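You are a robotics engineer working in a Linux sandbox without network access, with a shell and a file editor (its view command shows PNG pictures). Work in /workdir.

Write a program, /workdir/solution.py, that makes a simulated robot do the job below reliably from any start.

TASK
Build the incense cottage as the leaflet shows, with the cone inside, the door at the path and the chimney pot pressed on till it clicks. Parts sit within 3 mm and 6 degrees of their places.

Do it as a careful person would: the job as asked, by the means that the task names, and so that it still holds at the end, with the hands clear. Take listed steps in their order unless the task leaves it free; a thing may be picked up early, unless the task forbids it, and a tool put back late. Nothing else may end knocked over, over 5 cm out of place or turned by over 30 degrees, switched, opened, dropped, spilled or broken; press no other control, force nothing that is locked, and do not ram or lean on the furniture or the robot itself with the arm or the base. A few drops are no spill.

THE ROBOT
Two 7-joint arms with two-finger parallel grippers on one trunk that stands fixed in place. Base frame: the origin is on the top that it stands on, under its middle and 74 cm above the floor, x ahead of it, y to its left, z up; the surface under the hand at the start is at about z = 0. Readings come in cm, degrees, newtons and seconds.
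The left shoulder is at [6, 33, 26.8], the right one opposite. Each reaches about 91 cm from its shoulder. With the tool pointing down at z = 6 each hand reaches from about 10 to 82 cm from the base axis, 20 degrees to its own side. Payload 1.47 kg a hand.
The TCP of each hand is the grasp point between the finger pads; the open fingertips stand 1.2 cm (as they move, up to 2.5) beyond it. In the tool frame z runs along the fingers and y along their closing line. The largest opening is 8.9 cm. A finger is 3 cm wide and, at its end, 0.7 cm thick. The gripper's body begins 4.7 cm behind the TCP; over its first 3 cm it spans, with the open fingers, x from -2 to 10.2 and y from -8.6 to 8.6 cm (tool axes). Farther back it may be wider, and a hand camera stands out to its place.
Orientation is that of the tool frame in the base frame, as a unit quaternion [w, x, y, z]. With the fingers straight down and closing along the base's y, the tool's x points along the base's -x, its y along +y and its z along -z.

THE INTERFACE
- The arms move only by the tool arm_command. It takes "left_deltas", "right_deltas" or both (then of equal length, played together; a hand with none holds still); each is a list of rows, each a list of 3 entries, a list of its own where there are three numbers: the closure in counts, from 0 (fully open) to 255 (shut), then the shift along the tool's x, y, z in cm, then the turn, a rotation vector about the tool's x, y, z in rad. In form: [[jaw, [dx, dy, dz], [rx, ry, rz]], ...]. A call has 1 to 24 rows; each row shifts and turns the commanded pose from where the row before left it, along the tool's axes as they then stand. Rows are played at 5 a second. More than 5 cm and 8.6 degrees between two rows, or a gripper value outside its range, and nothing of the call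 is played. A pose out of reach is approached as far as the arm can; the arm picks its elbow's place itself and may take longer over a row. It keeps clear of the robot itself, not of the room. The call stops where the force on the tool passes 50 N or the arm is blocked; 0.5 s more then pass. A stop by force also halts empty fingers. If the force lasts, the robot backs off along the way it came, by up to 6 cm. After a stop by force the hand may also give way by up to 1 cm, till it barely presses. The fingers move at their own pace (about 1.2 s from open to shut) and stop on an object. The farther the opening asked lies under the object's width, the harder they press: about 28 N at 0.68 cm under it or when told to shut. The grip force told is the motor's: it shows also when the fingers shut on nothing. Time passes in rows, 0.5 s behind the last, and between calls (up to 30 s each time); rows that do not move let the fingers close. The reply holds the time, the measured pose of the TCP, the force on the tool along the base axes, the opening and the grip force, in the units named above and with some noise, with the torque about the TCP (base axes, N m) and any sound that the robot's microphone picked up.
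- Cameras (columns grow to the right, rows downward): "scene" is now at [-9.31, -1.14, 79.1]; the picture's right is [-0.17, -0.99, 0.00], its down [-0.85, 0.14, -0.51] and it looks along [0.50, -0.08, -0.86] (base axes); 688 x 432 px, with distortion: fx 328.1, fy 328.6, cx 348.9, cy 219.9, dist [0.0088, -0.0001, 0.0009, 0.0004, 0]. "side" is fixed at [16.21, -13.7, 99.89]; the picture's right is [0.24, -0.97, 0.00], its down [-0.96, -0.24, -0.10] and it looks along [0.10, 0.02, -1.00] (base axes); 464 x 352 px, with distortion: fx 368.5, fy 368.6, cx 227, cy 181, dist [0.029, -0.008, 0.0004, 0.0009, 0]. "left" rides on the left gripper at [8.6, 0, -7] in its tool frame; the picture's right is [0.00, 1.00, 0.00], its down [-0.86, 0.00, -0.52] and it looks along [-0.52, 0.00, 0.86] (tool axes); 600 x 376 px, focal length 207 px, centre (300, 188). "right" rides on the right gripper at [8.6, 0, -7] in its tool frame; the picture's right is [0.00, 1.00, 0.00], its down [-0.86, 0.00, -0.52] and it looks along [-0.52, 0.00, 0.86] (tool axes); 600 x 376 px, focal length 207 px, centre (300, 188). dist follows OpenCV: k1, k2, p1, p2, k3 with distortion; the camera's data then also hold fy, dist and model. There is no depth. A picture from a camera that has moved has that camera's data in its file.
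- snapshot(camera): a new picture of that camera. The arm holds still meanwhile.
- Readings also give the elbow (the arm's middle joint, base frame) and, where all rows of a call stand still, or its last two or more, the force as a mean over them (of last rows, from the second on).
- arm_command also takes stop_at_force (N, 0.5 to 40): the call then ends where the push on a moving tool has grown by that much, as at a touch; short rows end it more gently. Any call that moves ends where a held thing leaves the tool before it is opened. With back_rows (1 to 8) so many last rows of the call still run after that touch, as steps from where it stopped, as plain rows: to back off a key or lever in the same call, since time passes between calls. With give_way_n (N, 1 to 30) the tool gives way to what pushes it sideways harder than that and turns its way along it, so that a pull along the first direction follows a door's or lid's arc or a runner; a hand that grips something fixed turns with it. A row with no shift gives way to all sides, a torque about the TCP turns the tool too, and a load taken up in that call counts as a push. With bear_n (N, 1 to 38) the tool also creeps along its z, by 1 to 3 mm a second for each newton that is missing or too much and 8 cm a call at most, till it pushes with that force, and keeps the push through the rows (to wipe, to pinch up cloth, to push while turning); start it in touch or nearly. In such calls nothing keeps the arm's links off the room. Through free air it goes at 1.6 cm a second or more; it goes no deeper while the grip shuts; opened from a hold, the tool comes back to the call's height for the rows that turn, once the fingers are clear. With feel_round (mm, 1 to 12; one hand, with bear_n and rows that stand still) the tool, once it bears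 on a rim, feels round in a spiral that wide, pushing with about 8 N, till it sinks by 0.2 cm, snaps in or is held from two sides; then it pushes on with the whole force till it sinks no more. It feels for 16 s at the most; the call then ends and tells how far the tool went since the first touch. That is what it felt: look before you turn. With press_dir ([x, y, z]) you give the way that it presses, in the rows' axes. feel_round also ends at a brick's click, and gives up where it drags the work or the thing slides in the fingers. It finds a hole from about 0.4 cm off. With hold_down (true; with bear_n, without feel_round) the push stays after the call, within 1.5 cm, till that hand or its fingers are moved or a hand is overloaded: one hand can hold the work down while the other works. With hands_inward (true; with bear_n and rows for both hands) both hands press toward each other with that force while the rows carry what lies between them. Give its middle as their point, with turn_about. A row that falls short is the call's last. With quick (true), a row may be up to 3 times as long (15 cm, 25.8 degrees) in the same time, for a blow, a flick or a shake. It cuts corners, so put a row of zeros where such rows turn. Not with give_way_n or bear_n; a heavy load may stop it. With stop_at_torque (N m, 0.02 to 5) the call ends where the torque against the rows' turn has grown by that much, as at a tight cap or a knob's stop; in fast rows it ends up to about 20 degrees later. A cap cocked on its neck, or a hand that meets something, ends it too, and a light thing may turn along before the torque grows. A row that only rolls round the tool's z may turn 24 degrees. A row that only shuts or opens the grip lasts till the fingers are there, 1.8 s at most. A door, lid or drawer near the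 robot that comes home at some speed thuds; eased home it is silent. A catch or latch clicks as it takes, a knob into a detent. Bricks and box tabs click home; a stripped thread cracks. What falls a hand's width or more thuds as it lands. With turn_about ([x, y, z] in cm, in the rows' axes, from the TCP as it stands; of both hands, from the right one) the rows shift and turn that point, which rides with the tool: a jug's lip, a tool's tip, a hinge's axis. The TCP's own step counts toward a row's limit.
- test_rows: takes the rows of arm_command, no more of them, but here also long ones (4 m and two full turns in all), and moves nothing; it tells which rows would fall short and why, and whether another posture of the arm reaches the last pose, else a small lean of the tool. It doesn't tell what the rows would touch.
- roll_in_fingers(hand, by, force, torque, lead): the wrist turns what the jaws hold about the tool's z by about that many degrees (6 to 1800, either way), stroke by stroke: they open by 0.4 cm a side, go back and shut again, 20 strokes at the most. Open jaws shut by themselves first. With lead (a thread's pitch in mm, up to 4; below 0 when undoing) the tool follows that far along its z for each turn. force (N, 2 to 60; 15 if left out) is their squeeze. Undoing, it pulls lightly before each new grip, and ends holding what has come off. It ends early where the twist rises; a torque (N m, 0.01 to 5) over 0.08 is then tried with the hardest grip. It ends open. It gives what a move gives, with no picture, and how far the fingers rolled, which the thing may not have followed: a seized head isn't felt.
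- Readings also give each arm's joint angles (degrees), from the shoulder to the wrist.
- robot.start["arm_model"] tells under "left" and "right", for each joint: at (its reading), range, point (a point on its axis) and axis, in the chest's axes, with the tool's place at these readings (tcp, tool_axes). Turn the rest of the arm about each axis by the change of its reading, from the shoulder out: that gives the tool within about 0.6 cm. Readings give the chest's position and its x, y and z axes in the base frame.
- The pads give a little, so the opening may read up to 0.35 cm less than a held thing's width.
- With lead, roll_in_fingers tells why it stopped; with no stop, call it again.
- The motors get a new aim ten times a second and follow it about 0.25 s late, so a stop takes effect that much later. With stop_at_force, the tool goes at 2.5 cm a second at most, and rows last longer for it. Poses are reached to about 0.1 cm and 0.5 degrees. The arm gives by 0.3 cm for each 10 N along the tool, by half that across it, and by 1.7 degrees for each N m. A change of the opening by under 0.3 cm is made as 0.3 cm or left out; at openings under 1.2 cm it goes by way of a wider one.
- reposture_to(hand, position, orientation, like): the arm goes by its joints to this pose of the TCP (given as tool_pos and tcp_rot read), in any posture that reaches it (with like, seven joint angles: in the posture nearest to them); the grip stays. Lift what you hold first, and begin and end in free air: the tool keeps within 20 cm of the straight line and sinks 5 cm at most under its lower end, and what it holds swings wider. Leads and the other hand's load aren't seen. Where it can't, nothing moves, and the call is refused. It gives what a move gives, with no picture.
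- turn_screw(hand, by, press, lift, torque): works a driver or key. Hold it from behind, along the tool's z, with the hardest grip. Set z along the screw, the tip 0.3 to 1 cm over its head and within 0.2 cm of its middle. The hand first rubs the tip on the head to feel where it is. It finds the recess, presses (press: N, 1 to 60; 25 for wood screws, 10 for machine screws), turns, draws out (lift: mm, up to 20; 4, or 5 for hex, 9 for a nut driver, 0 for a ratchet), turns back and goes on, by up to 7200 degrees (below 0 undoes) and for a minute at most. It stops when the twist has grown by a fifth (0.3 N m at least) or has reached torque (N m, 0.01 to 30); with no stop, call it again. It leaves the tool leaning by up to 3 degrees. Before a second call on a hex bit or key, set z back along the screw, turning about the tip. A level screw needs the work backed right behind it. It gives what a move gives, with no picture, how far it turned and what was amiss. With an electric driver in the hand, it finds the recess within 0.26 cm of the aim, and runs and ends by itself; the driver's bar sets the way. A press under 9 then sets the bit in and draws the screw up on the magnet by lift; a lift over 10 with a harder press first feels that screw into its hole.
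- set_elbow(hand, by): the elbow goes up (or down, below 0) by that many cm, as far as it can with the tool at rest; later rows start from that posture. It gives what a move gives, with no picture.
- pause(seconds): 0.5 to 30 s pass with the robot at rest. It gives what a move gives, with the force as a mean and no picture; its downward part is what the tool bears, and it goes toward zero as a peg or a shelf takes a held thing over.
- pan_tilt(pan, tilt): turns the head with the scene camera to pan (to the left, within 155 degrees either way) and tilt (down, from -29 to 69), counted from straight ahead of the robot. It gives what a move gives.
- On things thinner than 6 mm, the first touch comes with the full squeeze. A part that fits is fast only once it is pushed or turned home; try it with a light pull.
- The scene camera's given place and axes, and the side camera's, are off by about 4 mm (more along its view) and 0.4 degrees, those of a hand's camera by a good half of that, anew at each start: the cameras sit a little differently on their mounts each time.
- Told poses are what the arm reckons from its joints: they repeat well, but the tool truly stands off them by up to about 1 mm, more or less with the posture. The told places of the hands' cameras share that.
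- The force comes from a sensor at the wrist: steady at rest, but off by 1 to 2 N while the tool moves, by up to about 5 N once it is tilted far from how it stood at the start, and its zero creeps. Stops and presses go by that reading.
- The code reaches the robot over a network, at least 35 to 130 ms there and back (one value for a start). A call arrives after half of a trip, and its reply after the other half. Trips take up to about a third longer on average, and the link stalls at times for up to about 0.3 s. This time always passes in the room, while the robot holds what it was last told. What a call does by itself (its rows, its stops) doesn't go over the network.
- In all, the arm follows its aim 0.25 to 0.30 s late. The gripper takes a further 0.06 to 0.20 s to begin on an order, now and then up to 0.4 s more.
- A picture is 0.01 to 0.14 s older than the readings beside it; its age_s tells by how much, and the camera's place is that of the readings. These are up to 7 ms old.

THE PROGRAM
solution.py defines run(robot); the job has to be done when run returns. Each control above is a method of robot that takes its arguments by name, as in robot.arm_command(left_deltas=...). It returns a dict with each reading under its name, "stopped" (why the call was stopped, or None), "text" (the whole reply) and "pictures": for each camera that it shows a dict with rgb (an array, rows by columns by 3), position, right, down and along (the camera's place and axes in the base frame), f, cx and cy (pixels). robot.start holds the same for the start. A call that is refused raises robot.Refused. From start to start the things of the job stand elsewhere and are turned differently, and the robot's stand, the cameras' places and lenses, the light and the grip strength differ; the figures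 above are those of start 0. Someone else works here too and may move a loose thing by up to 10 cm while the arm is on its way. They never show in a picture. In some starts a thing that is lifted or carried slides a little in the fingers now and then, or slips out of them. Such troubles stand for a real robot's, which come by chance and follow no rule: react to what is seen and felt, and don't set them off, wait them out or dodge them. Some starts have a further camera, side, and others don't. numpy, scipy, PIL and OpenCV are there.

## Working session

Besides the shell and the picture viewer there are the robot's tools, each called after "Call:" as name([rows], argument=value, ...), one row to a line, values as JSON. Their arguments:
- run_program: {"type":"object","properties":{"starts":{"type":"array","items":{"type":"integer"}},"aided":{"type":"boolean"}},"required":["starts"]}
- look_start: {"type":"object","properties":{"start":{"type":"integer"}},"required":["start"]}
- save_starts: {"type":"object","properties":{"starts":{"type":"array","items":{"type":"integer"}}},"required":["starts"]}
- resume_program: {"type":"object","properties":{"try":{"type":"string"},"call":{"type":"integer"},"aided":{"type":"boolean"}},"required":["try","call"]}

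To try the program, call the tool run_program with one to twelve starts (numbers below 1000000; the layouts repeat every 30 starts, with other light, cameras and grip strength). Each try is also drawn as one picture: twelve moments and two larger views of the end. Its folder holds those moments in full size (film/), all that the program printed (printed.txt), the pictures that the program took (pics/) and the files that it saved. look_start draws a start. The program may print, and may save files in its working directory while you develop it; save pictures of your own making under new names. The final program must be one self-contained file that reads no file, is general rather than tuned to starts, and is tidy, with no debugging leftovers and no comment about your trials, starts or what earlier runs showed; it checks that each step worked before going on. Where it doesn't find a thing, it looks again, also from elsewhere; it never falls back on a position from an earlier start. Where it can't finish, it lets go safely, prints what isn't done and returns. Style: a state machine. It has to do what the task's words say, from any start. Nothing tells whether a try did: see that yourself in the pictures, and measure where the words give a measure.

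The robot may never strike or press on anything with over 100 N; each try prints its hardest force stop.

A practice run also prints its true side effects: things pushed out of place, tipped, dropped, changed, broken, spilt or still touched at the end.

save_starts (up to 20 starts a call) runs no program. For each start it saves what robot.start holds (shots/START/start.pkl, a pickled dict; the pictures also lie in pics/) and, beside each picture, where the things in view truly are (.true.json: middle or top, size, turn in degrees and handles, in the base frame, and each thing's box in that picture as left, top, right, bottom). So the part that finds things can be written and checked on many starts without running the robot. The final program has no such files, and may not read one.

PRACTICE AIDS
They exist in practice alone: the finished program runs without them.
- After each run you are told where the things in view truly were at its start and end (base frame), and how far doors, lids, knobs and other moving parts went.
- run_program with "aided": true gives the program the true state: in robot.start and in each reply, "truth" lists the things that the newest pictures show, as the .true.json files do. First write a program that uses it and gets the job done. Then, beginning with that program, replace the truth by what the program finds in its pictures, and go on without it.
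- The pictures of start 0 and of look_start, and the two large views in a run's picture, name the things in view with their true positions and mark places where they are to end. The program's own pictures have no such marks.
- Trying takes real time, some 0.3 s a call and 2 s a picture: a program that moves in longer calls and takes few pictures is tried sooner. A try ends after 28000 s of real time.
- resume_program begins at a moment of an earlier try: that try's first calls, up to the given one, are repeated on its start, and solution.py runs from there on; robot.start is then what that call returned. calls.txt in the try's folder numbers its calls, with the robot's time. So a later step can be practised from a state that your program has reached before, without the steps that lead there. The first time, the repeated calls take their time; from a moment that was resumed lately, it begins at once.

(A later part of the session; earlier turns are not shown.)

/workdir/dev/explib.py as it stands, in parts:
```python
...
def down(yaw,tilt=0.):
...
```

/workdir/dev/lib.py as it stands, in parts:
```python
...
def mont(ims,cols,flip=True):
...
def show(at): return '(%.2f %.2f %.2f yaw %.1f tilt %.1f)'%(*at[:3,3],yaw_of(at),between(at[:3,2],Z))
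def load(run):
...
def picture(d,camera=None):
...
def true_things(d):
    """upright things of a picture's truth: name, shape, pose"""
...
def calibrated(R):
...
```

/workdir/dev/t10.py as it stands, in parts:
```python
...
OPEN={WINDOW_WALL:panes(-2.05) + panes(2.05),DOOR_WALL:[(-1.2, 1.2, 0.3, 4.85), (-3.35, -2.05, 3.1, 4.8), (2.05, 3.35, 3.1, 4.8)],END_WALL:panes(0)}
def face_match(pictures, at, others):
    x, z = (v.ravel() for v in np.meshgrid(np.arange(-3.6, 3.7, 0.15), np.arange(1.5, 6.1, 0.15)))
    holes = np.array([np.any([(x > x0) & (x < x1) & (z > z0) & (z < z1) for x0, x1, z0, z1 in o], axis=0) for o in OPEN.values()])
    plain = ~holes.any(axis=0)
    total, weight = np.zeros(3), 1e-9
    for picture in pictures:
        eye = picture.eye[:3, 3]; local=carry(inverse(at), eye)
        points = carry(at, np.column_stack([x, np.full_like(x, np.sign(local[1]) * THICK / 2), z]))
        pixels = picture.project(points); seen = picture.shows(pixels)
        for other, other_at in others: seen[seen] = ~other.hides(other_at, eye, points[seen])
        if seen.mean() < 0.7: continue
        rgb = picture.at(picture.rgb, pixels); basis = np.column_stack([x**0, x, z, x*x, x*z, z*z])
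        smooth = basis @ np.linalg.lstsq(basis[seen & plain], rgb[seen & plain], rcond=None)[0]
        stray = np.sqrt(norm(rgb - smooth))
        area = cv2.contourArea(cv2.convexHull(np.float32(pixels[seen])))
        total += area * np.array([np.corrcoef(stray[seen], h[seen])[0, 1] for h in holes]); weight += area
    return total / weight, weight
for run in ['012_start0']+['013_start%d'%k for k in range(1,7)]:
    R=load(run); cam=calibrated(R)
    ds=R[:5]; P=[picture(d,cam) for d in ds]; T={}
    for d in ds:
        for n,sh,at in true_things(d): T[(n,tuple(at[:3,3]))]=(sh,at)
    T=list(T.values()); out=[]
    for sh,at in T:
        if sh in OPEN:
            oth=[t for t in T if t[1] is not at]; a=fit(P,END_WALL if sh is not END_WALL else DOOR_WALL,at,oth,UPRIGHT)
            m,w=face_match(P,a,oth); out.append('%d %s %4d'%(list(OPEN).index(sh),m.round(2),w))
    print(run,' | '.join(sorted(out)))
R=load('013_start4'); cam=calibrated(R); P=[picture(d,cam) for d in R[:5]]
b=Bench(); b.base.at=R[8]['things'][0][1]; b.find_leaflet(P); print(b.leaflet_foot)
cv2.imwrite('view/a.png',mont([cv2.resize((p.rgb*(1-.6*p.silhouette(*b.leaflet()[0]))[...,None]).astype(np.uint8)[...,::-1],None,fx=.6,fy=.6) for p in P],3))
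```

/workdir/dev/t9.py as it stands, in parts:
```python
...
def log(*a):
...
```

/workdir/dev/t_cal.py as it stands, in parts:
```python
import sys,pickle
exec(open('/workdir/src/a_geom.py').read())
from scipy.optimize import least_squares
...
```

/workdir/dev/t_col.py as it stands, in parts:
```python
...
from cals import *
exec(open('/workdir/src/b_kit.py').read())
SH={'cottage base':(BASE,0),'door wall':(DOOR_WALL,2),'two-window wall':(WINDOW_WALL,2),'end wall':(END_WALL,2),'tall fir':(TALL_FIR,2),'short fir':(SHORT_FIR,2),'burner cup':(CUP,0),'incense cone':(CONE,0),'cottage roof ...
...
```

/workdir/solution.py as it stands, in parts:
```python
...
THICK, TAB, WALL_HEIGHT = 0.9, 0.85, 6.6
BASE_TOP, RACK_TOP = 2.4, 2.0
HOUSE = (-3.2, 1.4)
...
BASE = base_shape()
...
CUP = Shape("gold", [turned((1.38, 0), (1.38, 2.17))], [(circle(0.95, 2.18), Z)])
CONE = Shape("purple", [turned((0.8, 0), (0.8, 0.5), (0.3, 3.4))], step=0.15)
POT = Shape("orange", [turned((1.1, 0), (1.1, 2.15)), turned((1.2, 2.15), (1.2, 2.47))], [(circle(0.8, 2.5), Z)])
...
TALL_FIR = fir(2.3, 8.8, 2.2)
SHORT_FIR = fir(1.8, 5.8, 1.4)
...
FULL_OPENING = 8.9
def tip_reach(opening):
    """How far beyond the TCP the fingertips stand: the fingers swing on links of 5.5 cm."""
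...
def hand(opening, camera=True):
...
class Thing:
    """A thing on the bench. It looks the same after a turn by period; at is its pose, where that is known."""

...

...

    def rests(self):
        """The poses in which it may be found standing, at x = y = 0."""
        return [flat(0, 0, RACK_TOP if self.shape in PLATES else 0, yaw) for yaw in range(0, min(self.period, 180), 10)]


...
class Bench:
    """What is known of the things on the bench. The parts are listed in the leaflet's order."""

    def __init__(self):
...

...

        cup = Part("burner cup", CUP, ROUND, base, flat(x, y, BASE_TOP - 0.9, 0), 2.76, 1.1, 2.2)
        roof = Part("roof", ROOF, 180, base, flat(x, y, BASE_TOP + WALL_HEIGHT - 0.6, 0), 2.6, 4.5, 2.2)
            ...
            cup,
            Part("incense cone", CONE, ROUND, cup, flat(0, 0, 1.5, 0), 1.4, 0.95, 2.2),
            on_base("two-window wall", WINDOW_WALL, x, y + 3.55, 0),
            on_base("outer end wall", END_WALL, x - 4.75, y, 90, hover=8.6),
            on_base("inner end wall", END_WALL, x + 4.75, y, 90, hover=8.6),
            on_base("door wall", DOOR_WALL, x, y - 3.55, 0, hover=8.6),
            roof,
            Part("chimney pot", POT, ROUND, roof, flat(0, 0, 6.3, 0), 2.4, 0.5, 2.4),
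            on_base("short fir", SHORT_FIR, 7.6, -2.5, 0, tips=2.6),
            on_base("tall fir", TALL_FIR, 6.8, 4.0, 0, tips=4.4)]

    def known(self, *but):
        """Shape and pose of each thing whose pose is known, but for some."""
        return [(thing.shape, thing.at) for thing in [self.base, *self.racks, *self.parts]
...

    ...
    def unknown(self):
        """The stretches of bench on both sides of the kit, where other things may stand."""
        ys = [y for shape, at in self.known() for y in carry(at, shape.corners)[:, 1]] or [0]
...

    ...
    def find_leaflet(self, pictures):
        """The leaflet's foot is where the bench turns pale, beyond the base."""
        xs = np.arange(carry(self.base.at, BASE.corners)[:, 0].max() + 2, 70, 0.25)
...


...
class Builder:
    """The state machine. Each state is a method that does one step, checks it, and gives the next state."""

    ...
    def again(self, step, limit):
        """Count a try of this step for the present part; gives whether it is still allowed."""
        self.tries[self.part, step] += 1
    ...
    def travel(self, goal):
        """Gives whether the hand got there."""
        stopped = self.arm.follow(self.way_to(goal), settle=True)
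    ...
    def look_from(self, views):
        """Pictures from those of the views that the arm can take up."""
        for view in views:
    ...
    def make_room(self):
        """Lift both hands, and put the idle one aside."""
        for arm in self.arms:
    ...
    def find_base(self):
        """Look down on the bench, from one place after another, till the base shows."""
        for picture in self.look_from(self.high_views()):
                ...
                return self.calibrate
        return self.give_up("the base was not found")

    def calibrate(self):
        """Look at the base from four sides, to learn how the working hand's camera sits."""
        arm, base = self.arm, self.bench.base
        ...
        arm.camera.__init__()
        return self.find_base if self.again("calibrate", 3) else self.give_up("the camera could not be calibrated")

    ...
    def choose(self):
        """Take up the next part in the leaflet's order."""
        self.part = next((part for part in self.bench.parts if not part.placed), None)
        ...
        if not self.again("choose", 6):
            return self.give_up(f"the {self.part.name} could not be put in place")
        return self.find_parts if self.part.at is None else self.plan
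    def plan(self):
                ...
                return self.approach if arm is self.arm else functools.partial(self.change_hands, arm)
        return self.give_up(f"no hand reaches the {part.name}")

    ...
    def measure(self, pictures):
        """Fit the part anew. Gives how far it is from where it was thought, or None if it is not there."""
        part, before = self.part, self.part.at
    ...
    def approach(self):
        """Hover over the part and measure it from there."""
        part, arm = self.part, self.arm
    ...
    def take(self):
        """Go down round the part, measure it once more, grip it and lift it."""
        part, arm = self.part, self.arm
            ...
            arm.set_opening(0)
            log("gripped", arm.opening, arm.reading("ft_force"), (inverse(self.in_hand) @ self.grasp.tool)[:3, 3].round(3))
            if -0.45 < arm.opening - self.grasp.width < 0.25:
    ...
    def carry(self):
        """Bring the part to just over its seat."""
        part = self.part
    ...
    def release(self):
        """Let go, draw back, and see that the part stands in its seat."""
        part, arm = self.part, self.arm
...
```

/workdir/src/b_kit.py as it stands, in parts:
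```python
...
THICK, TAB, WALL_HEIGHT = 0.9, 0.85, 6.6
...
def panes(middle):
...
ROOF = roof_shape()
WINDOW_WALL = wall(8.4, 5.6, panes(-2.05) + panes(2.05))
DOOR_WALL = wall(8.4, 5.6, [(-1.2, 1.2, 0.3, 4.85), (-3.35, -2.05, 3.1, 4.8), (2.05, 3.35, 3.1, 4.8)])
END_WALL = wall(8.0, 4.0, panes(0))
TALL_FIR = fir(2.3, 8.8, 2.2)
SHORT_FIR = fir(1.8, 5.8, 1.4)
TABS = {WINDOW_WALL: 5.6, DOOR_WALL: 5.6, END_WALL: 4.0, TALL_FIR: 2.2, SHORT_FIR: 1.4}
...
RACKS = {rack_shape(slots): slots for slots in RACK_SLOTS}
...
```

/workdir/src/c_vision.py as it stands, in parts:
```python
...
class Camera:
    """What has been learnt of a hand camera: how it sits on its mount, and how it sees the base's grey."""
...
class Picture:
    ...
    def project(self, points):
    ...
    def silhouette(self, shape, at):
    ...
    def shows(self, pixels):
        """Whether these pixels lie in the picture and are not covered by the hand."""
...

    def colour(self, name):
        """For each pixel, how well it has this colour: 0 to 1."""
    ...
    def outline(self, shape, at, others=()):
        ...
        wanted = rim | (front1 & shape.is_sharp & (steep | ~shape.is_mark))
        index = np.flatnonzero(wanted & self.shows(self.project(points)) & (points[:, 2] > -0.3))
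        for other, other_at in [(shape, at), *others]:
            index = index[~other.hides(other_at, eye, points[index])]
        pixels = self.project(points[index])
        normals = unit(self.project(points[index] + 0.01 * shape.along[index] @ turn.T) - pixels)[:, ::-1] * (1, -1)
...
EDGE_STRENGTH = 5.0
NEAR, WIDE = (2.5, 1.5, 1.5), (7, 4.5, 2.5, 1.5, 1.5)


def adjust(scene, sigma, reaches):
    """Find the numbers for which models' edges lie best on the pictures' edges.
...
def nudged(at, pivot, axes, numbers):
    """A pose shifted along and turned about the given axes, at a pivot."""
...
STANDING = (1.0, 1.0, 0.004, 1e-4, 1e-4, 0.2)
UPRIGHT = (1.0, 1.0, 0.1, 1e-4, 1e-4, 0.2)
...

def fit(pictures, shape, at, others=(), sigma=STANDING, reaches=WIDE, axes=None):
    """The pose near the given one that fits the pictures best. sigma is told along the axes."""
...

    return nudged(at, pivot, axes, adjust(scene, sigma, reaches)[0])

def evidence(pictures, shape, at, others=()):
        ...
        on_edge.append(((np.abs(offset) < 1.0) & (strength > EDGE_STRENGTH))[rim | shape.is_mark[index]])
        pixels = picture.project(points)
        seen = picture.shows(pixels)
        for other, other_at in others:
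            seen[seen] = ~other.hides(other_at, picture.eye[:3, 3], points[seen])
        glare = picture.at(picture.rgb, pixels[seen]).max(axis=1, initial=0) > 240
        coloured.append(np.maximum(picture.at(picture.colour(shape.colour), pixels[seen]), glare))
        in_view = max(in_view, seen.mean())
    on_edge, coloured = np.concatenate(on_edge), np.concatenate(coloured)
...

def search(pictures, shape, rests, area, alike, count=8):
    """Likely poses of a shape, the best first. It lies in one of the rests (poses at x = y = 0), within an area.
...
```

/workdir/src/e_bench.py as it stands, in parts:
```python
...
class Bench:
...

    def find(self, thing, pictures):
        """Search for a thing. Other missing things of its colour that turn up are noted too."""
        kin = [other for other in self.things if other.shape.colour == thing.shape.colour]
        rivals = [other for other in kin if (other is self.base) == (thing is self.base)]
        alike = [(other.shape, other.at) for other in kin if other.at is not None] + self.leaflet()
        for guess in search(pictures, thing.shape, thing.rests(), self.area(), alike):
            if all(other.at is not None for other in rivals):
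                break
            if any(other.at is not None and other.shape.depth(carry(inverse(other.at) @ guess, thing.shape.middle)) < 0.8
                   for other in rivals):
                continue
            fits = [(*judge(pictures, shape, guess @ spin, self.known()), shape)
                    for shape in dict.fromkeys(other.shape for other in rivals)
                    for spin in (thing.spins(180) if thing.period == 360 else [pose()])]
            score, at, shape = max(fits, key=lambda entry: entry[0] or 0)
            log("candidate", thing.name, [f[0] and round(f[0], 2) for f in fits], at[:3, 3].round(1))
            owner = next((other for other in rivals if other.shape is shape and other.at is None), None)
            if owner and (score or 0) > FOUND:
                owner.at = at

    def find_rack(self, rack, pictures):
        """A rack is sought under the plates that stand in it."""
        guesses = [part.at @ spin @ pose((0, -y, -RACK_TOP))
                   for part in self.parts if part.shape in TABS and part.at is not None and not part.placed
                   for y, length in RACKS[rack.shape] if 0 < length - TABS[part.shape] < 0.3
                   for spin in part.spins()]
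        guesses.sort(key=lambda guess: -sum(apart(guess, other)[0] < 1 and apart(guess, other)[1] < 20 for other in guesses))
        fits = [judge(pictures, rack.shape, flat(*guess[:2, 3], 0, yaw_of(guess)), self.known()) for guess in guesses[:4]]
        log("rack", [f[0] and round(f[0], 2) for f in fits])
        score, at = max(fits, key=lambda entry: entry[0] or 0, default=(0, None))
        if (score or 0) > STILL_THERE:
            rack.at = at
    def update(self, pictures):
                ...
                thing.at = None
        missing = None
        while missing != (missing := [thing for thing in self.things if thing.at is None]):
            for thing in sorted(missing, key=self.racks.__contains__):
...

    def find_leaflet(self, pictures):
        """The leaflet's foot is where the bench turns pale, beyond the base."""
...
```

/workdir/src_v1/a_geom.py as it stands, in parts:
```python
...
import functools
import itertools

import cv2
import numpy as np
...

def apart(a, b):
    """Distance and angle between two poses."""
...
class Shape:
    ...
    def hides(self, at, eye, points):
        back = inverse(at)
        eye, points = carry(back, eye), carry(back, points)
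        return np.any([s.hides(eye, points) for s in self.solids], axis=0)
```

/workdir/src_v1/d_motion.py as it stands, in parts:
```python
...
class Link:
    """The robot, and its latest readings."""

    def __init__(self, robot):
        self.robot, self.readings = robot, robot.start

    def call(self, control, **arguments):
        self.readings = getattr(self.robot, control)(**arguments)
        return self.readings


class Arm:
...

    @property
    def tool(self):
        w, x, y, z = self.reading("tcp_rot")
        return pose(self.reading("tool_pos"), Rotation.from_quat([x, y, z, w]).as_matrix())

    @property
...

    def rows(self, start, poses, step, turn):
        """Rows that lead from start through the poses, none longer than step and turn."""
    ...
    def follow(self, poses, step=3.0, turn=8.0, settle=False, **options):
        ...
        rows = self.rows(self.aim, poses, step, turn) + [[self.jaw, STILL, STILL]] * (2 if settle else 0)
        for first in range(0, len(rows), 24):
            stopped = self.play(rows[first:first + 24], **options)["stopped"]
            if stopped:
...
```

View /workdir/view/a.png

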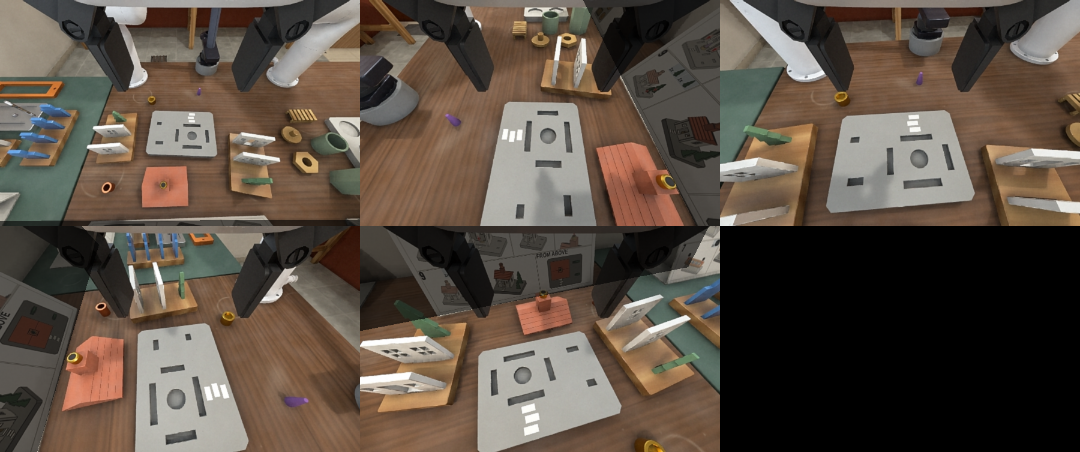

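```bash
cd /workdir && cat > dev/t11.py <<'E'
exec(open('/workdir/dev/lib.py').read())
ims=[]
for run in ('013_start4','013_start2'):
    R=load(run); cam=calibrated(R); P=[picture(d,cam) for d in R[:5]]
    b=Bench(); b.base.at=R[8]['things'][0][1]; b.find_leaflet(P); roof=b.parts[6]
    tr=[at for n,sh,at in true_things(R[0]) if sh is ROOF][0]; print('true',show(tr),judge(P,ROOF,tr,[])[0])
    for alike in (b.leaflet(),[]):
        for g in search(P,ROOF,roof.rests(),b.area(),alike,3):
            s,at=judge(P,ROOF,g,[]); print(show(g),'->',show(at),round(s,2))
    ims+=[cv2.resize(np.dstack([p.colour('red')*255]*3).astype(np.uint8),None,fx=.4,fy=.4) for p in P]
cv2.imwrite('view/a.png',mont(ims,5))
E
python3 dev/t11.py
```

```text
true (47.70 -16.10 0.00 yaw -89.0 tilt 0.0) 0.7775280898876404
(46.76 -15.90 0.00 yaw 80.0 tilt 0.0) -> (47.35 -16.10 -0.20 yaw 84.1 tilt 0.0) 0.42
(45.87 -16.79 0.00 yaw 130.0 tilt 0.0) -> (45.95 -16.65 -0.01 yaw 129.0 tilt 0.0) 0.26
(46.76 -14.13 0.00 yaw 170.0 tilt 0.0) -> (46.31 -14.21 0.31 yaw 172.1 tilt 0.0) 0.3
(47.64 -15.90 0.00 yaw 90.0 tilt 0.0) -> (47.62 -16.08 0.11 yaw 91.2 tilt 0.0) 0.78
(46.76 -14.13 0.00 yaw 170.0 tilt 0.0) -> (46.31 -14.21 0.31 yaw 172.1 tilt 0.0) 0.3
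(47.64 -15.02 0.00 yaw 0.0 tilt 0.0) -> (47.73 -15.00 -0.01 yaw 0.6 tilt 0.0) 0.3
true (50.50 -13.00 0.00 yaw -90.0 tilt 0.0) 0.7336621454993835
(49.42 -13.24 0.00 yaw 100.0 tilt 0.0) -> (49.74 -13.09 -0.07 yaw 100.9 tilt 0.0) 0.37
(49.42 -15.02 0.00 yaw 160.0 tilt 0.0) -> (49.61 -14.94 -0.09 yaw 158.7 tilt 0.0) 0.28
(51.19 -15.02 0.00 yaw 0.0 tilt 0.0) -> (51.63 -14.53 0.11 yaw 0.0 tilt 0.0) 0.42
(49.42 -13.24 0.00 yaw 100.0 tilt 0.0) -> (49.74 -13.09 -0.07 yaw 100.9 tilt 0.0) 0.37
(49.42 -15.02 0.00 yaw 160.0 tilt 0.0) -> (49.61 -14.94 -0.09 yaw 158.7 tilt 0.0) 0.28
(50.30 -15.02 0.00 yaw 0.0 tilt 0.0) -> (50.13 -14.37 0.09 yaw -3.5 tilt 0.0) 0.37
```

```bash
cd /workdir && python3 - <<'E'
p='/workdir/src/c_vision.py'; s=open(p).read()
a=s.index('def search(')
s=s[:a]+'''def face_match(pictures, at, others):
    """For each kind of wall, how well its openings match where the face of a wall at this pose is not plain."""
    x, z = (v.ravel() for v in np.meshgrid(np.arange(-3.6, 3.7, 0.15), np.arange(1.5, 6.1, 0.15)))
    holes = np.array([np.any([(x > x0) & (x < x1) & (z > z0) & (z < z1) for x0, x1, z0, z1 in openings], axis=0)
                      for openings in OPENINGS.values()])
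    basis = np.column_stack([x ** 0, x, z, x * x, x * z, z * z])
    total, area_sum = np.zeros(len(holes)), 300.0
    for picture in pictures:
        side = np.sign(carry(inverse(at), picture.eye[:3, 3])[1])
        points = carry(at, np.column_stack([x, np.full_like(x, side * THICK / 2), z]))
        seen = picture.sees(points, others)
        if seen.mean() > 0.7:
            pixels = picture.project(points)
            rgb, plain = picture.at(picture.rgb, pixels), seen & ~holes.any(axis=0)
            stray = np.sqrt(norm(rgb - basis @ np.linalg.lstsq(basis[plain], rgb[plain], rcond=None)[0]))
            area = cv2.contourArea(cv2.convexHull(np.float32(pixels[seen])))
            total += area * np.nan_to_num(np.corrcoef(stray[seen], holes[:, seen])[0, 1:])
            area_sum += area
    return dict(zip(OPENINGS, total / area_sum))


class Search:
    """Seeks a shape by its colour. Pixels that show one of the things in alike tell nothing."""

    def __init__(self, pictures, shape, alike):
        self.pictures, self.shape = pictures, shape
        self.gap = float(np.clip(shape.radius * 0.07, 0.25, 0.7))
        self.inner = shape.middle + 0.85 * (thin_out(shape.skin, 40) - shape.middle)
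        self.border = thin_out(np.flatnonzero(~shape.is_mark), 120)
        self.telling = [1 - np.max([picture.covered] + [picture.silhouette(*other) for other in alike], axis=0)
                        for picture in pictures]
        for mask in self.telling:
            mask[[0, -1]] = mask[:, [0, -1]] = 0
        self.maps = [picture.colour(shape.colour) * mask for picture, mask in zip(pictures, self.telling)]

    def mean(self, images, points_and_weights):
        """The images' mean over sets of points (for each picture its own), and how many points tell."""
        total, count = 0, 0
        for picture, image, mask, (points, weights) in zip(self.pictures, images, self.telling, points_and_weights):
            pixels = picture.project(points)
            seen = picture.at(mask, pixels) * weights
            total, count = total + (picture.at(image, pixels) * seen).sum(axis=-1), count + seen.sum(axis=-1)
        return total / np.maximum(count, 1), count

    def score(self, poses, gap):
        """Poses score by the shape's colour on its faces and just within its outline, and the want of it outside."""
        shape, scores = self.shape, np.zeros(len(poses))
        points = self.inner @ poses[:, :3, :3].transpose(0, 2, 1) + poses[:, None, :3, 3]
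        inside, count = self.mean(self.maps, itertools.repeat((points, 1.0)))
        keep = (inside > 0.45) & (count > 0.7 * len(self.inner))
        points, n1, n2, along = (v[self.border] @ poses[keep, :3, :3].transpose(0, 2, 1)
                                 for v in (shape.point, shape.n1, shape.n2, shape.along))
        points += poses[keep, None, :3, 3]
        within, beyond = [], []
        for picture in self.pictures:
            view = picture.eye[:3, 3] - points
            out = unit(np.cross(along, view))
            out *= gap * np.sign((out * (n1 + n2)).sum(axis=-1, keepdims=True))
            rim = 1.0 * (((n1 * view).sum(axis=-1) > 0) != ((n2 * view).sum(axis=-1) > 0))
            within.append((points - 0.6 * out, rim))
            beyond.append((points + out, rim))
        scores[keep] = (inside[keep] + self.mean(self.maps, within)[0]) / 2 - 0.8 * self.mean(self.maps, beyond)[0]
        return scores * count / (count + 0.3 * len(self.inner))

    def climb(self, at, sigma):
        """Better a pose by random trials, in ever smaller steps."""
        random = np.random.default_rng(0)
        for share in (0.6, 0.5, 0.4, 0.3, 0.2, 0.15):
            steps = random.normal(size=(int(25 * sum(s > 0.15 for s in sigma)), 6)) * sigma * share
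            steps[0] = 0
            trials = np.array([nudged(at, carry(at, self.shape.middle), None, step) for step in steps])
            scores = self.score(trials, self.gap * (0.3 + 1.5 * share))
            at = trials[scores.argmax()]
        return scores.max(), at

    def poses(self, rests, area, sigma, count):
        """Likely poses, the best first: within sigma of one of the rests (poses at x = y = 0), within an area."""
        (x0, x1), (y0, y1) = area
        step, middle = 1.6 * self.gap, self.shape.middle
        grid = np.array([(x, y, 0) for x in np.arange(x0, x1, step) for y in np.arange(y0, y1, step)])
        grown = [cv2.dilate(image, np.ones((7, 7))) for image in self.maps]
        found, likely = [], {}
        for rest in rests:
            x, y, z = carry(rest, middle)
            if round(z * 2) not in likely:
                likely[round(z * 2)] = grid[self.mean(grown, itertools.repeat((grid[:, None] + z * Z, 1.0)))[0] > 0.55]
            trials = np.repeat(rest[None], len(likely[round(z * 2)]), axis=0)
            trials[:, :3, 3] += likely[round(z * 2)] - (x, y, 0)
            scores = self.score(trials, 1.3 * self.gap)
            found += [(scores[k], trials[k]) for k in np.argsort(-scores)[:30] if scores[k] > 0.25]
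        best = []
        for _, at in sorted(found, key=lambda entry: -entry[0]):
            if len(best) < count and all(norm(carry(at, middle) - carry(other, middle)) > 0.3 * self.shape.radius + 0.6
                                         or apart(at, other)[1] > 40 for other in best):
                best.append(at)
        return [at for _, at in sorted((self.climb(at, sigma) for at in best), key=lambda entry: -entry[0])]
'''
s=s.replace('''    def colour(self, name):''','''    def sees(self, points, others):
        """Whether these points are in view, and not behind one of the other things."""
        seen = self.shows(self.project(points))
        for other, other_at in others:
            seen[seen] = ~other.hides(other_at, self.eye[:3, 3], points[seen])
        return seen

    def colour(self, name):''')
s=s.replace('''        pixels = picture.project(points)
        seen = picture.shows(pixels)
        for other, other_at in others:
            seen[seen] = ~other.hides(other_at, picture.eye[:3, 3], points[seen])
        glare = picture.at(picture.rgb, pixels[seen]).max(axis=1, initial=0) > 240
        coloured.append(np.maximum(picture.at(picture.colour(shape.colour), pixels[seen]), glare))
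''','''        seen = picture.sees(points, others)
        pixels = picture.project(points[seen])
        glare = picture.at(picture.rgb, pixels).max(axis=1, initial=0) > 240
        coloured.append(np.maximum(picture.at(picture.colour(shape.colour), pixels), glare))
''')
s=s.replace('''        index = np.flatnonzero(wanted & self.shows(self.project(points)) & (points[:, 2] > -0.3))
        for other, other_at in [(shape, at), *others]:
            index = index[~other.hides(other_at, eye, points[index])]
''','''        index = np.flatnonzero(wanted & (points[:, 2] > -0.3))
        index = index[self.sees(points[index], [(shape, at), *others])]
''')
open(p,'w').write(s)

p='/workdir/src/a_geom.py'; s=open(p).read()
s=s.replace('''        back = inverse(at)
        eye, points = carry(back, eye), carry(back, points)
        return np.any([s.hides(eye, points) for s in self.solids], axis=0)
''','''        """Whether the shape stands between the eye and each point."""
        back = inverse(at)
        eye, points = carry(back, eye), carry(back, points)
        near = norm(np.cross(unit(points - eye), self.middle - eye)) < self.radius
        if near.any():
            near[near] = np.any([s.hides(eye, points[near]) for s in self.solids], axis=0)
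        return near
''')
open(p,'w').write(s)

p='/workdir/src/b_kit.py'; s=open(p).read()
s=s.replace('''WINDOW_WALL = wall(8.4, 5.6, panes(-2.05) + panes(2.05))
DOOR_WALL = wall(8.4, 5.6, [(-1.2, 1.2, 0.3, 4.85), (-3.35, -2.05, 3.1, 4.8), (2.05, 3.35, 3.1, 4.8)])
END_WALL = wall(8.0, 4.0, panes(0))
''','''WINDOWS, DOOR = panes(-2.05) + panes(2.05), [(-1.2, 1.2, 0.3, 4.85), (-3.35, -2.05, 3.1, 4.8), (2.05, 3.35, 3.1, 4.8)]
WINDOW_WALL, DOOR_WALL, END_WALL = wall(8.4, 5.6, WINDOWS), wall(8.4, 5.6, DOOR), wall(8.0, 4.0, panes(0))
OPENINGS = {WINDOW_WALL: WINDOWS, DOOR_WALL: DOOR, END_WALL: panes(0)}
''')
open(p,'w').write(s)

p='/workdir/src/e_bench.py'; s=open(p).read()
a=s.index('    def find(self'); b=s.index('    def find_rack(')
s=s[:a]+'''    def find(self, thing, pictures):
        """Search for a thing. Other missing things of its colour that turn up are noted too."""
        kin = [other for other in self.things if other.shape.colour == thing.shape.colour]
        rivals = [other for other in kin if (other is self.base) == (thing is self.base)]
        search = Search(pictures, thing.shape,
                        [(other.shape, other.at) for other in kin if other.at is not None] + self.leaflet())
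        for guess in search.poses(thing.rests(), self.area(), STANDING, 3 + len(rivals)):
            missing = {other.shape: other for other in reversed(rivals) if other.at is None}
            if not missing or any(other.shape.depth(carry(inverse(other.at) @ guess, thing.shape.middle)) < 0.8
                                  for other in rivals if other.at is not None):
                continue
            fits = [(*judge(pictures, shape, guess @ spin, self.known()), shape) for shape in missing
                    for spin in (thing.spins(180) if thing.period == 360 else [pose()])]
            score, at, shape = max(fits, key=lambda entry: entry[0] or 0)
            log("candidate", thing.name, [f[0] and round(f[0], 2) for f in fits], at[:3, 3].round(1))
            if (score or 0) > FOUND:
                missing[shape].at = at

    def sort_walls(self, walls, pictures):
        """Tell these walls apart by their faces: of the poses found, each gets the one that matches best."""
        places = [wall.at for wall in walls if wall.at is not None]
        matches = [face_match(pictures, at, [known for known in self.known() if known[1] is not at]) for at in places]
        log("faces", [np.round(list(m.values()), 2) for m in matches])
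        order = max(itertools.permutations(walls, len(places)),
                    key=lambda order: sum(match[wall.shape] for wall, match in zip(order, matches)))
        for wall in walls:
            wall.at = places[order.index(wall)] if wall in order else None
        for wall in order:
            self.refit(wall, pictures)

'''+s[b:]
a=s.index('        missing = None\n'); b=s.index('    def find_leaflet(')
s=s[:a]+'''        missing = [thing for thing in self.things if thing.at is None and thing not in self.racks]
        for thing in missing:
            if thing.at is None:
                self.find(thing, pictures)
        self.sort_walls([thing for thing in missing if thing.shape in OPENINGS], pictures)
        for rack in self.racks:
            if rack.at is None:
                self.find_rack(rack, pictures)

'''+s[b:]
open(p,'w').write(s)
E
python3 dev/t9.py "['012_start0']+['013_start%d'%k for k in range(1,7)]"
```

```text
012_start0 5 17s base 0.24/0(0.99) rack 0.16/1(0.72) rack 0.21/0(0.71) burne 0.26/0(0.97) incen 0.19/0(0.99) two-w 0.26/1(0.91) outer 0.24/0(0.87) inner 0.25/0(0.89) door  0.30/1(0.93) roof 0.30/0(0.77) chimn 0.21/0(0.87) short 0.22/2(0.88) tall  0.11/1(0.77)
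013_start1 10 35s base 0.02/0(0.94) rack 0.08/0(0.63) rack 0.09/0(0.73) burne 0.05/0(0.84) incen 0.10/0(0.89) two-w 0.16/0(0.87) outer 0.10/0(0.88) inner 0.09/0(0.85) door  0.09/0(0.88) roof 0.15/0(0.83) chimn 0.08/0(0.81) short 0.11/0(0.69) tall  0.17/3(0.79)
013_start2 5 15s base 0.05/0(0.98) rack 0.21/0(0.85) rack 0.14/0(0.66) burne 0.08/0(0.78) incen 0.09/0(0.99) two-w 0.07/0(0.91) outer 0.16/0(0.93) inner 0.19/0(0.88) door  0.15/0(0.93) roof 0.10/0(0.73) chimn 0.03/0(0.86) short 0.15/2(0.91) tall  0.06/1(0.93)
013_start3 7 21s base 0.09/0(0.98) rack 0.07/0(0.68) rack 0.09/0(0.74) burne 0.06/0(0.93) incen 0.07/0(0.99) two-w 0.10/0(0.91) outer 0.06/0(0.92) inner 0.08/0(0.92) door  0.12/0(0.93) roof 0.12/0(0.88) chimn 0.09/0(0.89) short 0.07/1(0.90) tall  0.14/2(0.89)
013_start4 5 14s base 0.03/0(1.00) rack 0.05/0(0.67) rack 0.09/0(0.73) burne 0.09/0(0.95) incen 0.05/0(1.00) two-w 0.08/0(0.95) outer 0.09/0(0.94) inner 0.10/0(0.92) door  0.09/0(0.96) roof 0.14/0(0.78) chimn 0.05/0(0.88) short 0.10/2(0.94) tall  0.07/1(0.75)
013_start5 5 16s base 0.06/0(0.99) rack 0.21/0(0.83) rack 0.10/0(0.69) burne 0.09/0(0.90) incen 0.03/0(1.00) two-w 0.11/0(0.89) outer 0.08/0(0.90) inner 0.10/0(0.90) door  0.10/0(0.92) roof 0.12/0(0.80) chimn 0.04/0(0.89) short 0.06/0(0.86) tall  0.11/1(0.91)
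013_start6 10 30s base 0.09/0(0.96) rack 0.08/0(0.73) rack 0.09/0(0.74) burne 0.17/0(0.85) incen 0.09/0(1.00) two-w 0.03/0(0.90) outer 0.12/0(0.93) inner 0.11/0(0.92) door  0.06/0(0.92) roof 0.07/0(0.81) chimn 0.08/0(0.88) short 0.11/0(0.87) tall  0.11/1(0.84)
```

```bash
cd /workdir && cat > src/e_bench.py <<'E'


# ----------------------------------------------------------------- the bench

ROUND = 10


class Thing:
    """A thing on the bench. It looks the same after a turn by period; at is its pose, where that is known."""

    def __init__(self, name, shape, period, at=None):
        self.name, self.shape, self.period, self.at = name, shape, period, at

    @property
    def upright(self):
        return between(self.at[:3, 2], Z) < 1e-1

    def spins(self, step=None):
        return [flat(0, 0, 0, yaw) for yaw in range(0, 360, step or self.period)]

    def rests(self):
        """The poses in which it may be found standing, at x = y = 0."""
        return [flat(0, 0, RACK_TOP if self.shape in TABS else 0, yaw) for yaw in range(0, min(self.period, 180), 10)]

    def tumbles(self):
        """Poses of all kinds, with its middle over x = y = 0, in which it may have come to rest after a fall."""
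        turns = [rot(Z, yaw) @ rot(X, lean) @ rot(Y if self.shape in TABS else Z, spin)
                 for lean in (20, 45, 70, 90) + ((0,) if self.shape in TABS else (0, 120, 150, 180))
                 for yaw in range(0, 360, 20 if lean % 180 or self.period > ROUND else 360)
                 for spin in range(0, 360 if self.shape in TABS else self.period, 45)]
        return [pose(z * Z - turn @ self.shape.middle, turn) for turn in turns for z in np.arange(0.5, 15, 1.0)
                if z + ((self.shape.corners - self.shape.middle) @ turn[2]).min() > -1.0]

    def flips(self):
        """Turns about its middle after which its outline is much the same."""
        axis, step = (Y, 90) if self.shape in OPENINGS else (X, 180) if self.shape in (CUP, POT) else (X, 360)
        return [pose(self.shape.middle, rot(axis, angle)) @ pose(-self.shape.middle) for angle in range(0, 360, step)]


class Seat:
    """A place for a part on a host. The part comes down to it from the height clear, a little aside."""

    def __init__(self, host, local, clear=2.3, aside=(0, 0, 0)):
        self.host, self.local, self.clear, self.aside = host, local, clear, np.array(aside, float)

    @property
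    def at(self):
        return self.host.at @ self.local


class Part(Thing):
    """A part with its seat in the cottage. It is gripped across width, the fingertips at the height tips."""

    def __init__(self, name, shape, period, seat, width, tips):
        super().__init__(name, shape, period)
        self.seat, self.width, self.tips = seat, width, tips
        self.placed = False


TABLE = Shape(None, [box(-100, 100, -100, 100, -5, 0)], step=50)
LEAFLET = Shape(None, [plate([(0, 0), (12, 26.5), (20, 26.5), (20, 0)], 140)], step=6)
UNKNOWN = Shape(None, [box(-30, 30, 0, 40, 0, 12)], step=6)
POLE = Shape(None, [turned((8, 0), (8, 19)), box(-12, 3, -3, 3, 0, 60)], step=4)
COLUMN = Shape(None, [turned((6.4, 0), (6.4, 1.5)), turned((5.2, 0), (5.2, 30))], step=3)
ROBOT = [(POLE, pose()), (COLUMN, pose((6, 33, 0))), (COLUMN, pose((6, -33, 0)))]
FOUND, STILL_THERE = 0.6, 0.45


def judge(pictures, shape, guesses, others, sigma, axes=None):
    """Fit a shape from each of the guesses; gives the best evidence (0 if nothing is seen), and that pose."""
    fits = [fit(pictures, shape, guess, others, sigma, axes) for guess in guesses]
    return max(((evidence(pictures, shape, at, others) or 0, at) for at in fits), key=first, default=(0, None))


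class Bench:
    """What is known of the things on the bench. The parts are listed in the leaflet's order."""

    def __init__(self):
        self.table = Thing("table", TABLE, 360, pose())
        self.base = base = Thing("base", BASE, 360)
        self.racks = [Thing("rack", shape, 360) for shape in RACKS]
        self.leaflet_foot = None
        x, y = HOUSE

        def on_base(name, shape, u, v, yaw, tips=3.9, **approach):
            return Part(name, shape, 180, Seat(base, flat(u, v, BASE_TOP, yaw), **approach), THICK, tips)

        cup = Part("burner cup", CUP, ROUND, Seat(base, flat(x, y, BASE_TOP - 0.9, 0)), 2.76, 1.1)
        roof = Part("roof", ROOF, 180, Seat(base, flat(x, y, BASE_TOP + WALL_HEIGHT - 0.6, 0)), 2.6, 4.5)
        self.parts = [
            cup,
            Part("incense cone", CONE, ROUND, Seat(cup, flat(0, 0, 1.5, 0)), 1.4, 0.95),
            on_base("two-window wall", WINDOW_WALL, x, y + 3.55, 0),
            on_base("outer end wall", END_WALL, x - 4.75, y, 90, clear=8.6, aside=0.3 * Y),
            on_base("inner end wall", END_WALL, x + 4.75, y, 90, clear=8.6, aside=-0.3 * Y),
            on_base("door wall", DOOR_WALL, x, y - 3.55, 0, clear=8.6),
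            roof,
            Part("chimney pot", POT, ROUND, Seat(roof, flat(0, 0, 6.4, 0)), 2.4, 0.5),
            on_base("short fir", SHORT_FIR, 7.6, -2.5, 0, tips=2.6),
            on_base("tall fir", TALL_FIR, 6.8, 4.0, 0, tips=4.4)]
        self.things = [base, *self.racks, *self.parts]

    def known(self, *but):
        """Shape and pose of each thing whose pose is known, but for some."""
        return [(thing.shape, thing.at) for thing in self.things if thing.at is not None and thing not in but]

    def leaflet(self):
        return [(LEAFLET, pose((self.leaflet_foot, 0, 0)))] if self.leaflet_foot else []

    def obstacles(self, *but):
        return self.known(*but) + self.leaflet()

    def unknown(self):
        """The stretches of bench on both sides of the kit, where other things may stand."""
        ys = [y for shape, at in self.known() for y in carry(at, shape.corners)[:, 1]] or [0]
        return [(UNKNOWN, flat(30, max(ys) + 2, 0, 0)), (UNKNOWN, flat(30, min(ys) - 2, 0, 180))]

    def move(self, thing, at):
        """Note a thing's new pose, or None; the parts that are built onto it go along."""
        thing.at = at
        for part in self.parts:
            if part.placed and part.seat.host is thing:
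                self.move(part, None if at is None else part.seat.at)

    def refit(self, thing, pictures):
        """Look for a thing near its last pose. Gives whether it is there, or None if that place is not in view.

        Heights are measured only where the pictures can tell them: of a wide thing, or from several places.
        """
        others = self.known(thing)
        if evidence(pictures, thing.shape, thing.at, others) is None:
            return None
        sigma = ANYHOW if not thing.upright else UPRIGHT if thing is self.base or len(pictures) > 1 else STANDING
        score, at = judge(pictures, thing.shape, [thing.at], others, sigma)
        log("refit", thing.name, round(score, 2), (at[:3, 3] - thing.at[:3, 3]).round(2), round(apart(at, thing.at)[1], 1))
        if score > STILL_THERE:
            self.move(thing, at)
        return score > STILL_THERE

    def search(self, thing, pictures):
        alike = [known for known in self.known(thing) if known[0].colour == thing.shape.colour]
        return Search(pictures, thing.shape, alike + self.leaflet())

    def area(self):
        return (-4, (self.leaflet_foot or 64) + 1), (-62, 38)

    def is_free(self, thing, at):
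        """Whether no known thing is in the way of this pose."""
        points = carry(at, thing.shape.middle + 0.7 * (thin_out(thing.shape.skin, 60) - thing.shape.middle))
        return all((shape.depth(carry(inverse(other), points)) < 0.1).mean() < 0.35 for shape, other in self.known(thing))

    def find(self, thing, pictures):
        """Search for a thing that stands. Other missing parts of its colour that turn up are noted too."""
        rivals = [thing] if thing is self.base else [p for p in self.parts if p.shape.colour == thing.shape.colour]
        for guess in self.search(thing, pictures).poses(thing.rests(), self.area(), STANDING, 3 + len(rivals)):
            missing = {other.shape: other for other in reversed(rivals) if other.at is None}
            if missing and self.is_free(thing, guess):
                guesses = [guess @ spin for spin in thing.spins(180)] if thing.period == 360 else [guess]
                score, at, shape = max(((*judge(pictures, shape, guesses, self.known(), UPRIGHT), shape)
                                        for shape in missing), key=first)
                log("candidate", thing.name, round(score, 2), at[:3, 3].round(1))
                if score > FOUND:
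                    self.move(missing[shape], at)

    def find_fallen(self, part, pictures):
        """Search for a part that may lie in any way."""
        guesses = [guess @ flip for guess in self.search(part, pictures).poses(part.tumbles(), self.area(), ANYHOW, 8)[:3]
                   for flip in part.flips() if self.is_free(part, guess)]
        score, at = judge(pictures, part.shape, guesses, self.known(), ANYHOW)
        log("fallen", part.name, round(score, 2), at is not None and (at[:3, 3].round(1), round(between(at[:3, 2], Z))))
        if score > FOUND:
            part.at = at

    def sort_walls(self, walls, pictures):
        """Tell these walls apart by their faces: of the poses found, each gets the one that matches best."""
        places = [wall.at for wall in walls if wall.at is not None]
        matches = [face_match(pictures, at, [known for known in self.known() if known[1] is not at]) for at in places]
        log("faces", [np.round(list(m.values()), 2) for m in matches])
        order = max(itertools.permutations(walls, len(places)),
                    key=lambda order: sum(match[wall.shape] for wall, match in zip(order, matches)))
        for wall in walls:
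            wall.at = places[order.index(wall)] if wall in order else None
        for wall in order:
            self.refit(wall, pictures)

    def find_rack(self, rack, pictures):
        """A rack is sought under the plates that stand in it."""
        guesses = [flat(*part.at[:2, 3], 0, yaw_of(part.at)) @ spin @ pose(-y * Y)
                   for part in self.parts if part.shape in TABS and part.at is not None and part.upright and not part.placed
                   for y, length in RACKS[rack.shape] if 0 < length - TABS[part.shape] < 0.3 for spin in part.spins()]
        votes = [sum(distance < 1 and angle < 20 for distance, angle in (apart(a, b) for b in guesses)) for a in guesses]
        score, at = judge(pictures, rack.shape, [g for g, v in zip(guesses, votes) if v == max(votes)], self.known(), UPRIGHT)
        log("rack", votes, round(score, 2))
        if score > STILL_THERE:
            rack.at = at

    def update(self, pictures, held=None):
        """Check all things against the pictures, and search for those that are missing."""
        for thing in self.things:
            if thing.at is not None and thing is not held and self.refit(thing, pictures) is False:
                self.move(thing, None)
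        if self.base.at is None:
            self.find(self.base, pictures)
        missing = [part for part in self.parts if part.at is None and part is not held and self.base.at is not None]
        for part in missing:
            part.placed = False
            if part.at is None:
                self.find(part, pictures)
        self.sort_walls([part for part in missing if part.shape in OPENINGS], pictures)
        for rack in self.racks:
            if rack.at is None:
                self.find_rack(rack, pictures)

    def find_leaflet(self, pictures):
        """The leaflet's foot is where the bench turns pale, beyond the base."""
        xs = np.arange(carry(self.base.at, BASE.corners)[:, 0].max() + 2, 70, 0.25)
        points = np.array([[(x, self.base.at[1, 3] + y, 0) for y in range(-12, 13)] for x in xs])
        pale, seen = 0, 0
        for picture in pictures:
            pixels = picture.project(points)
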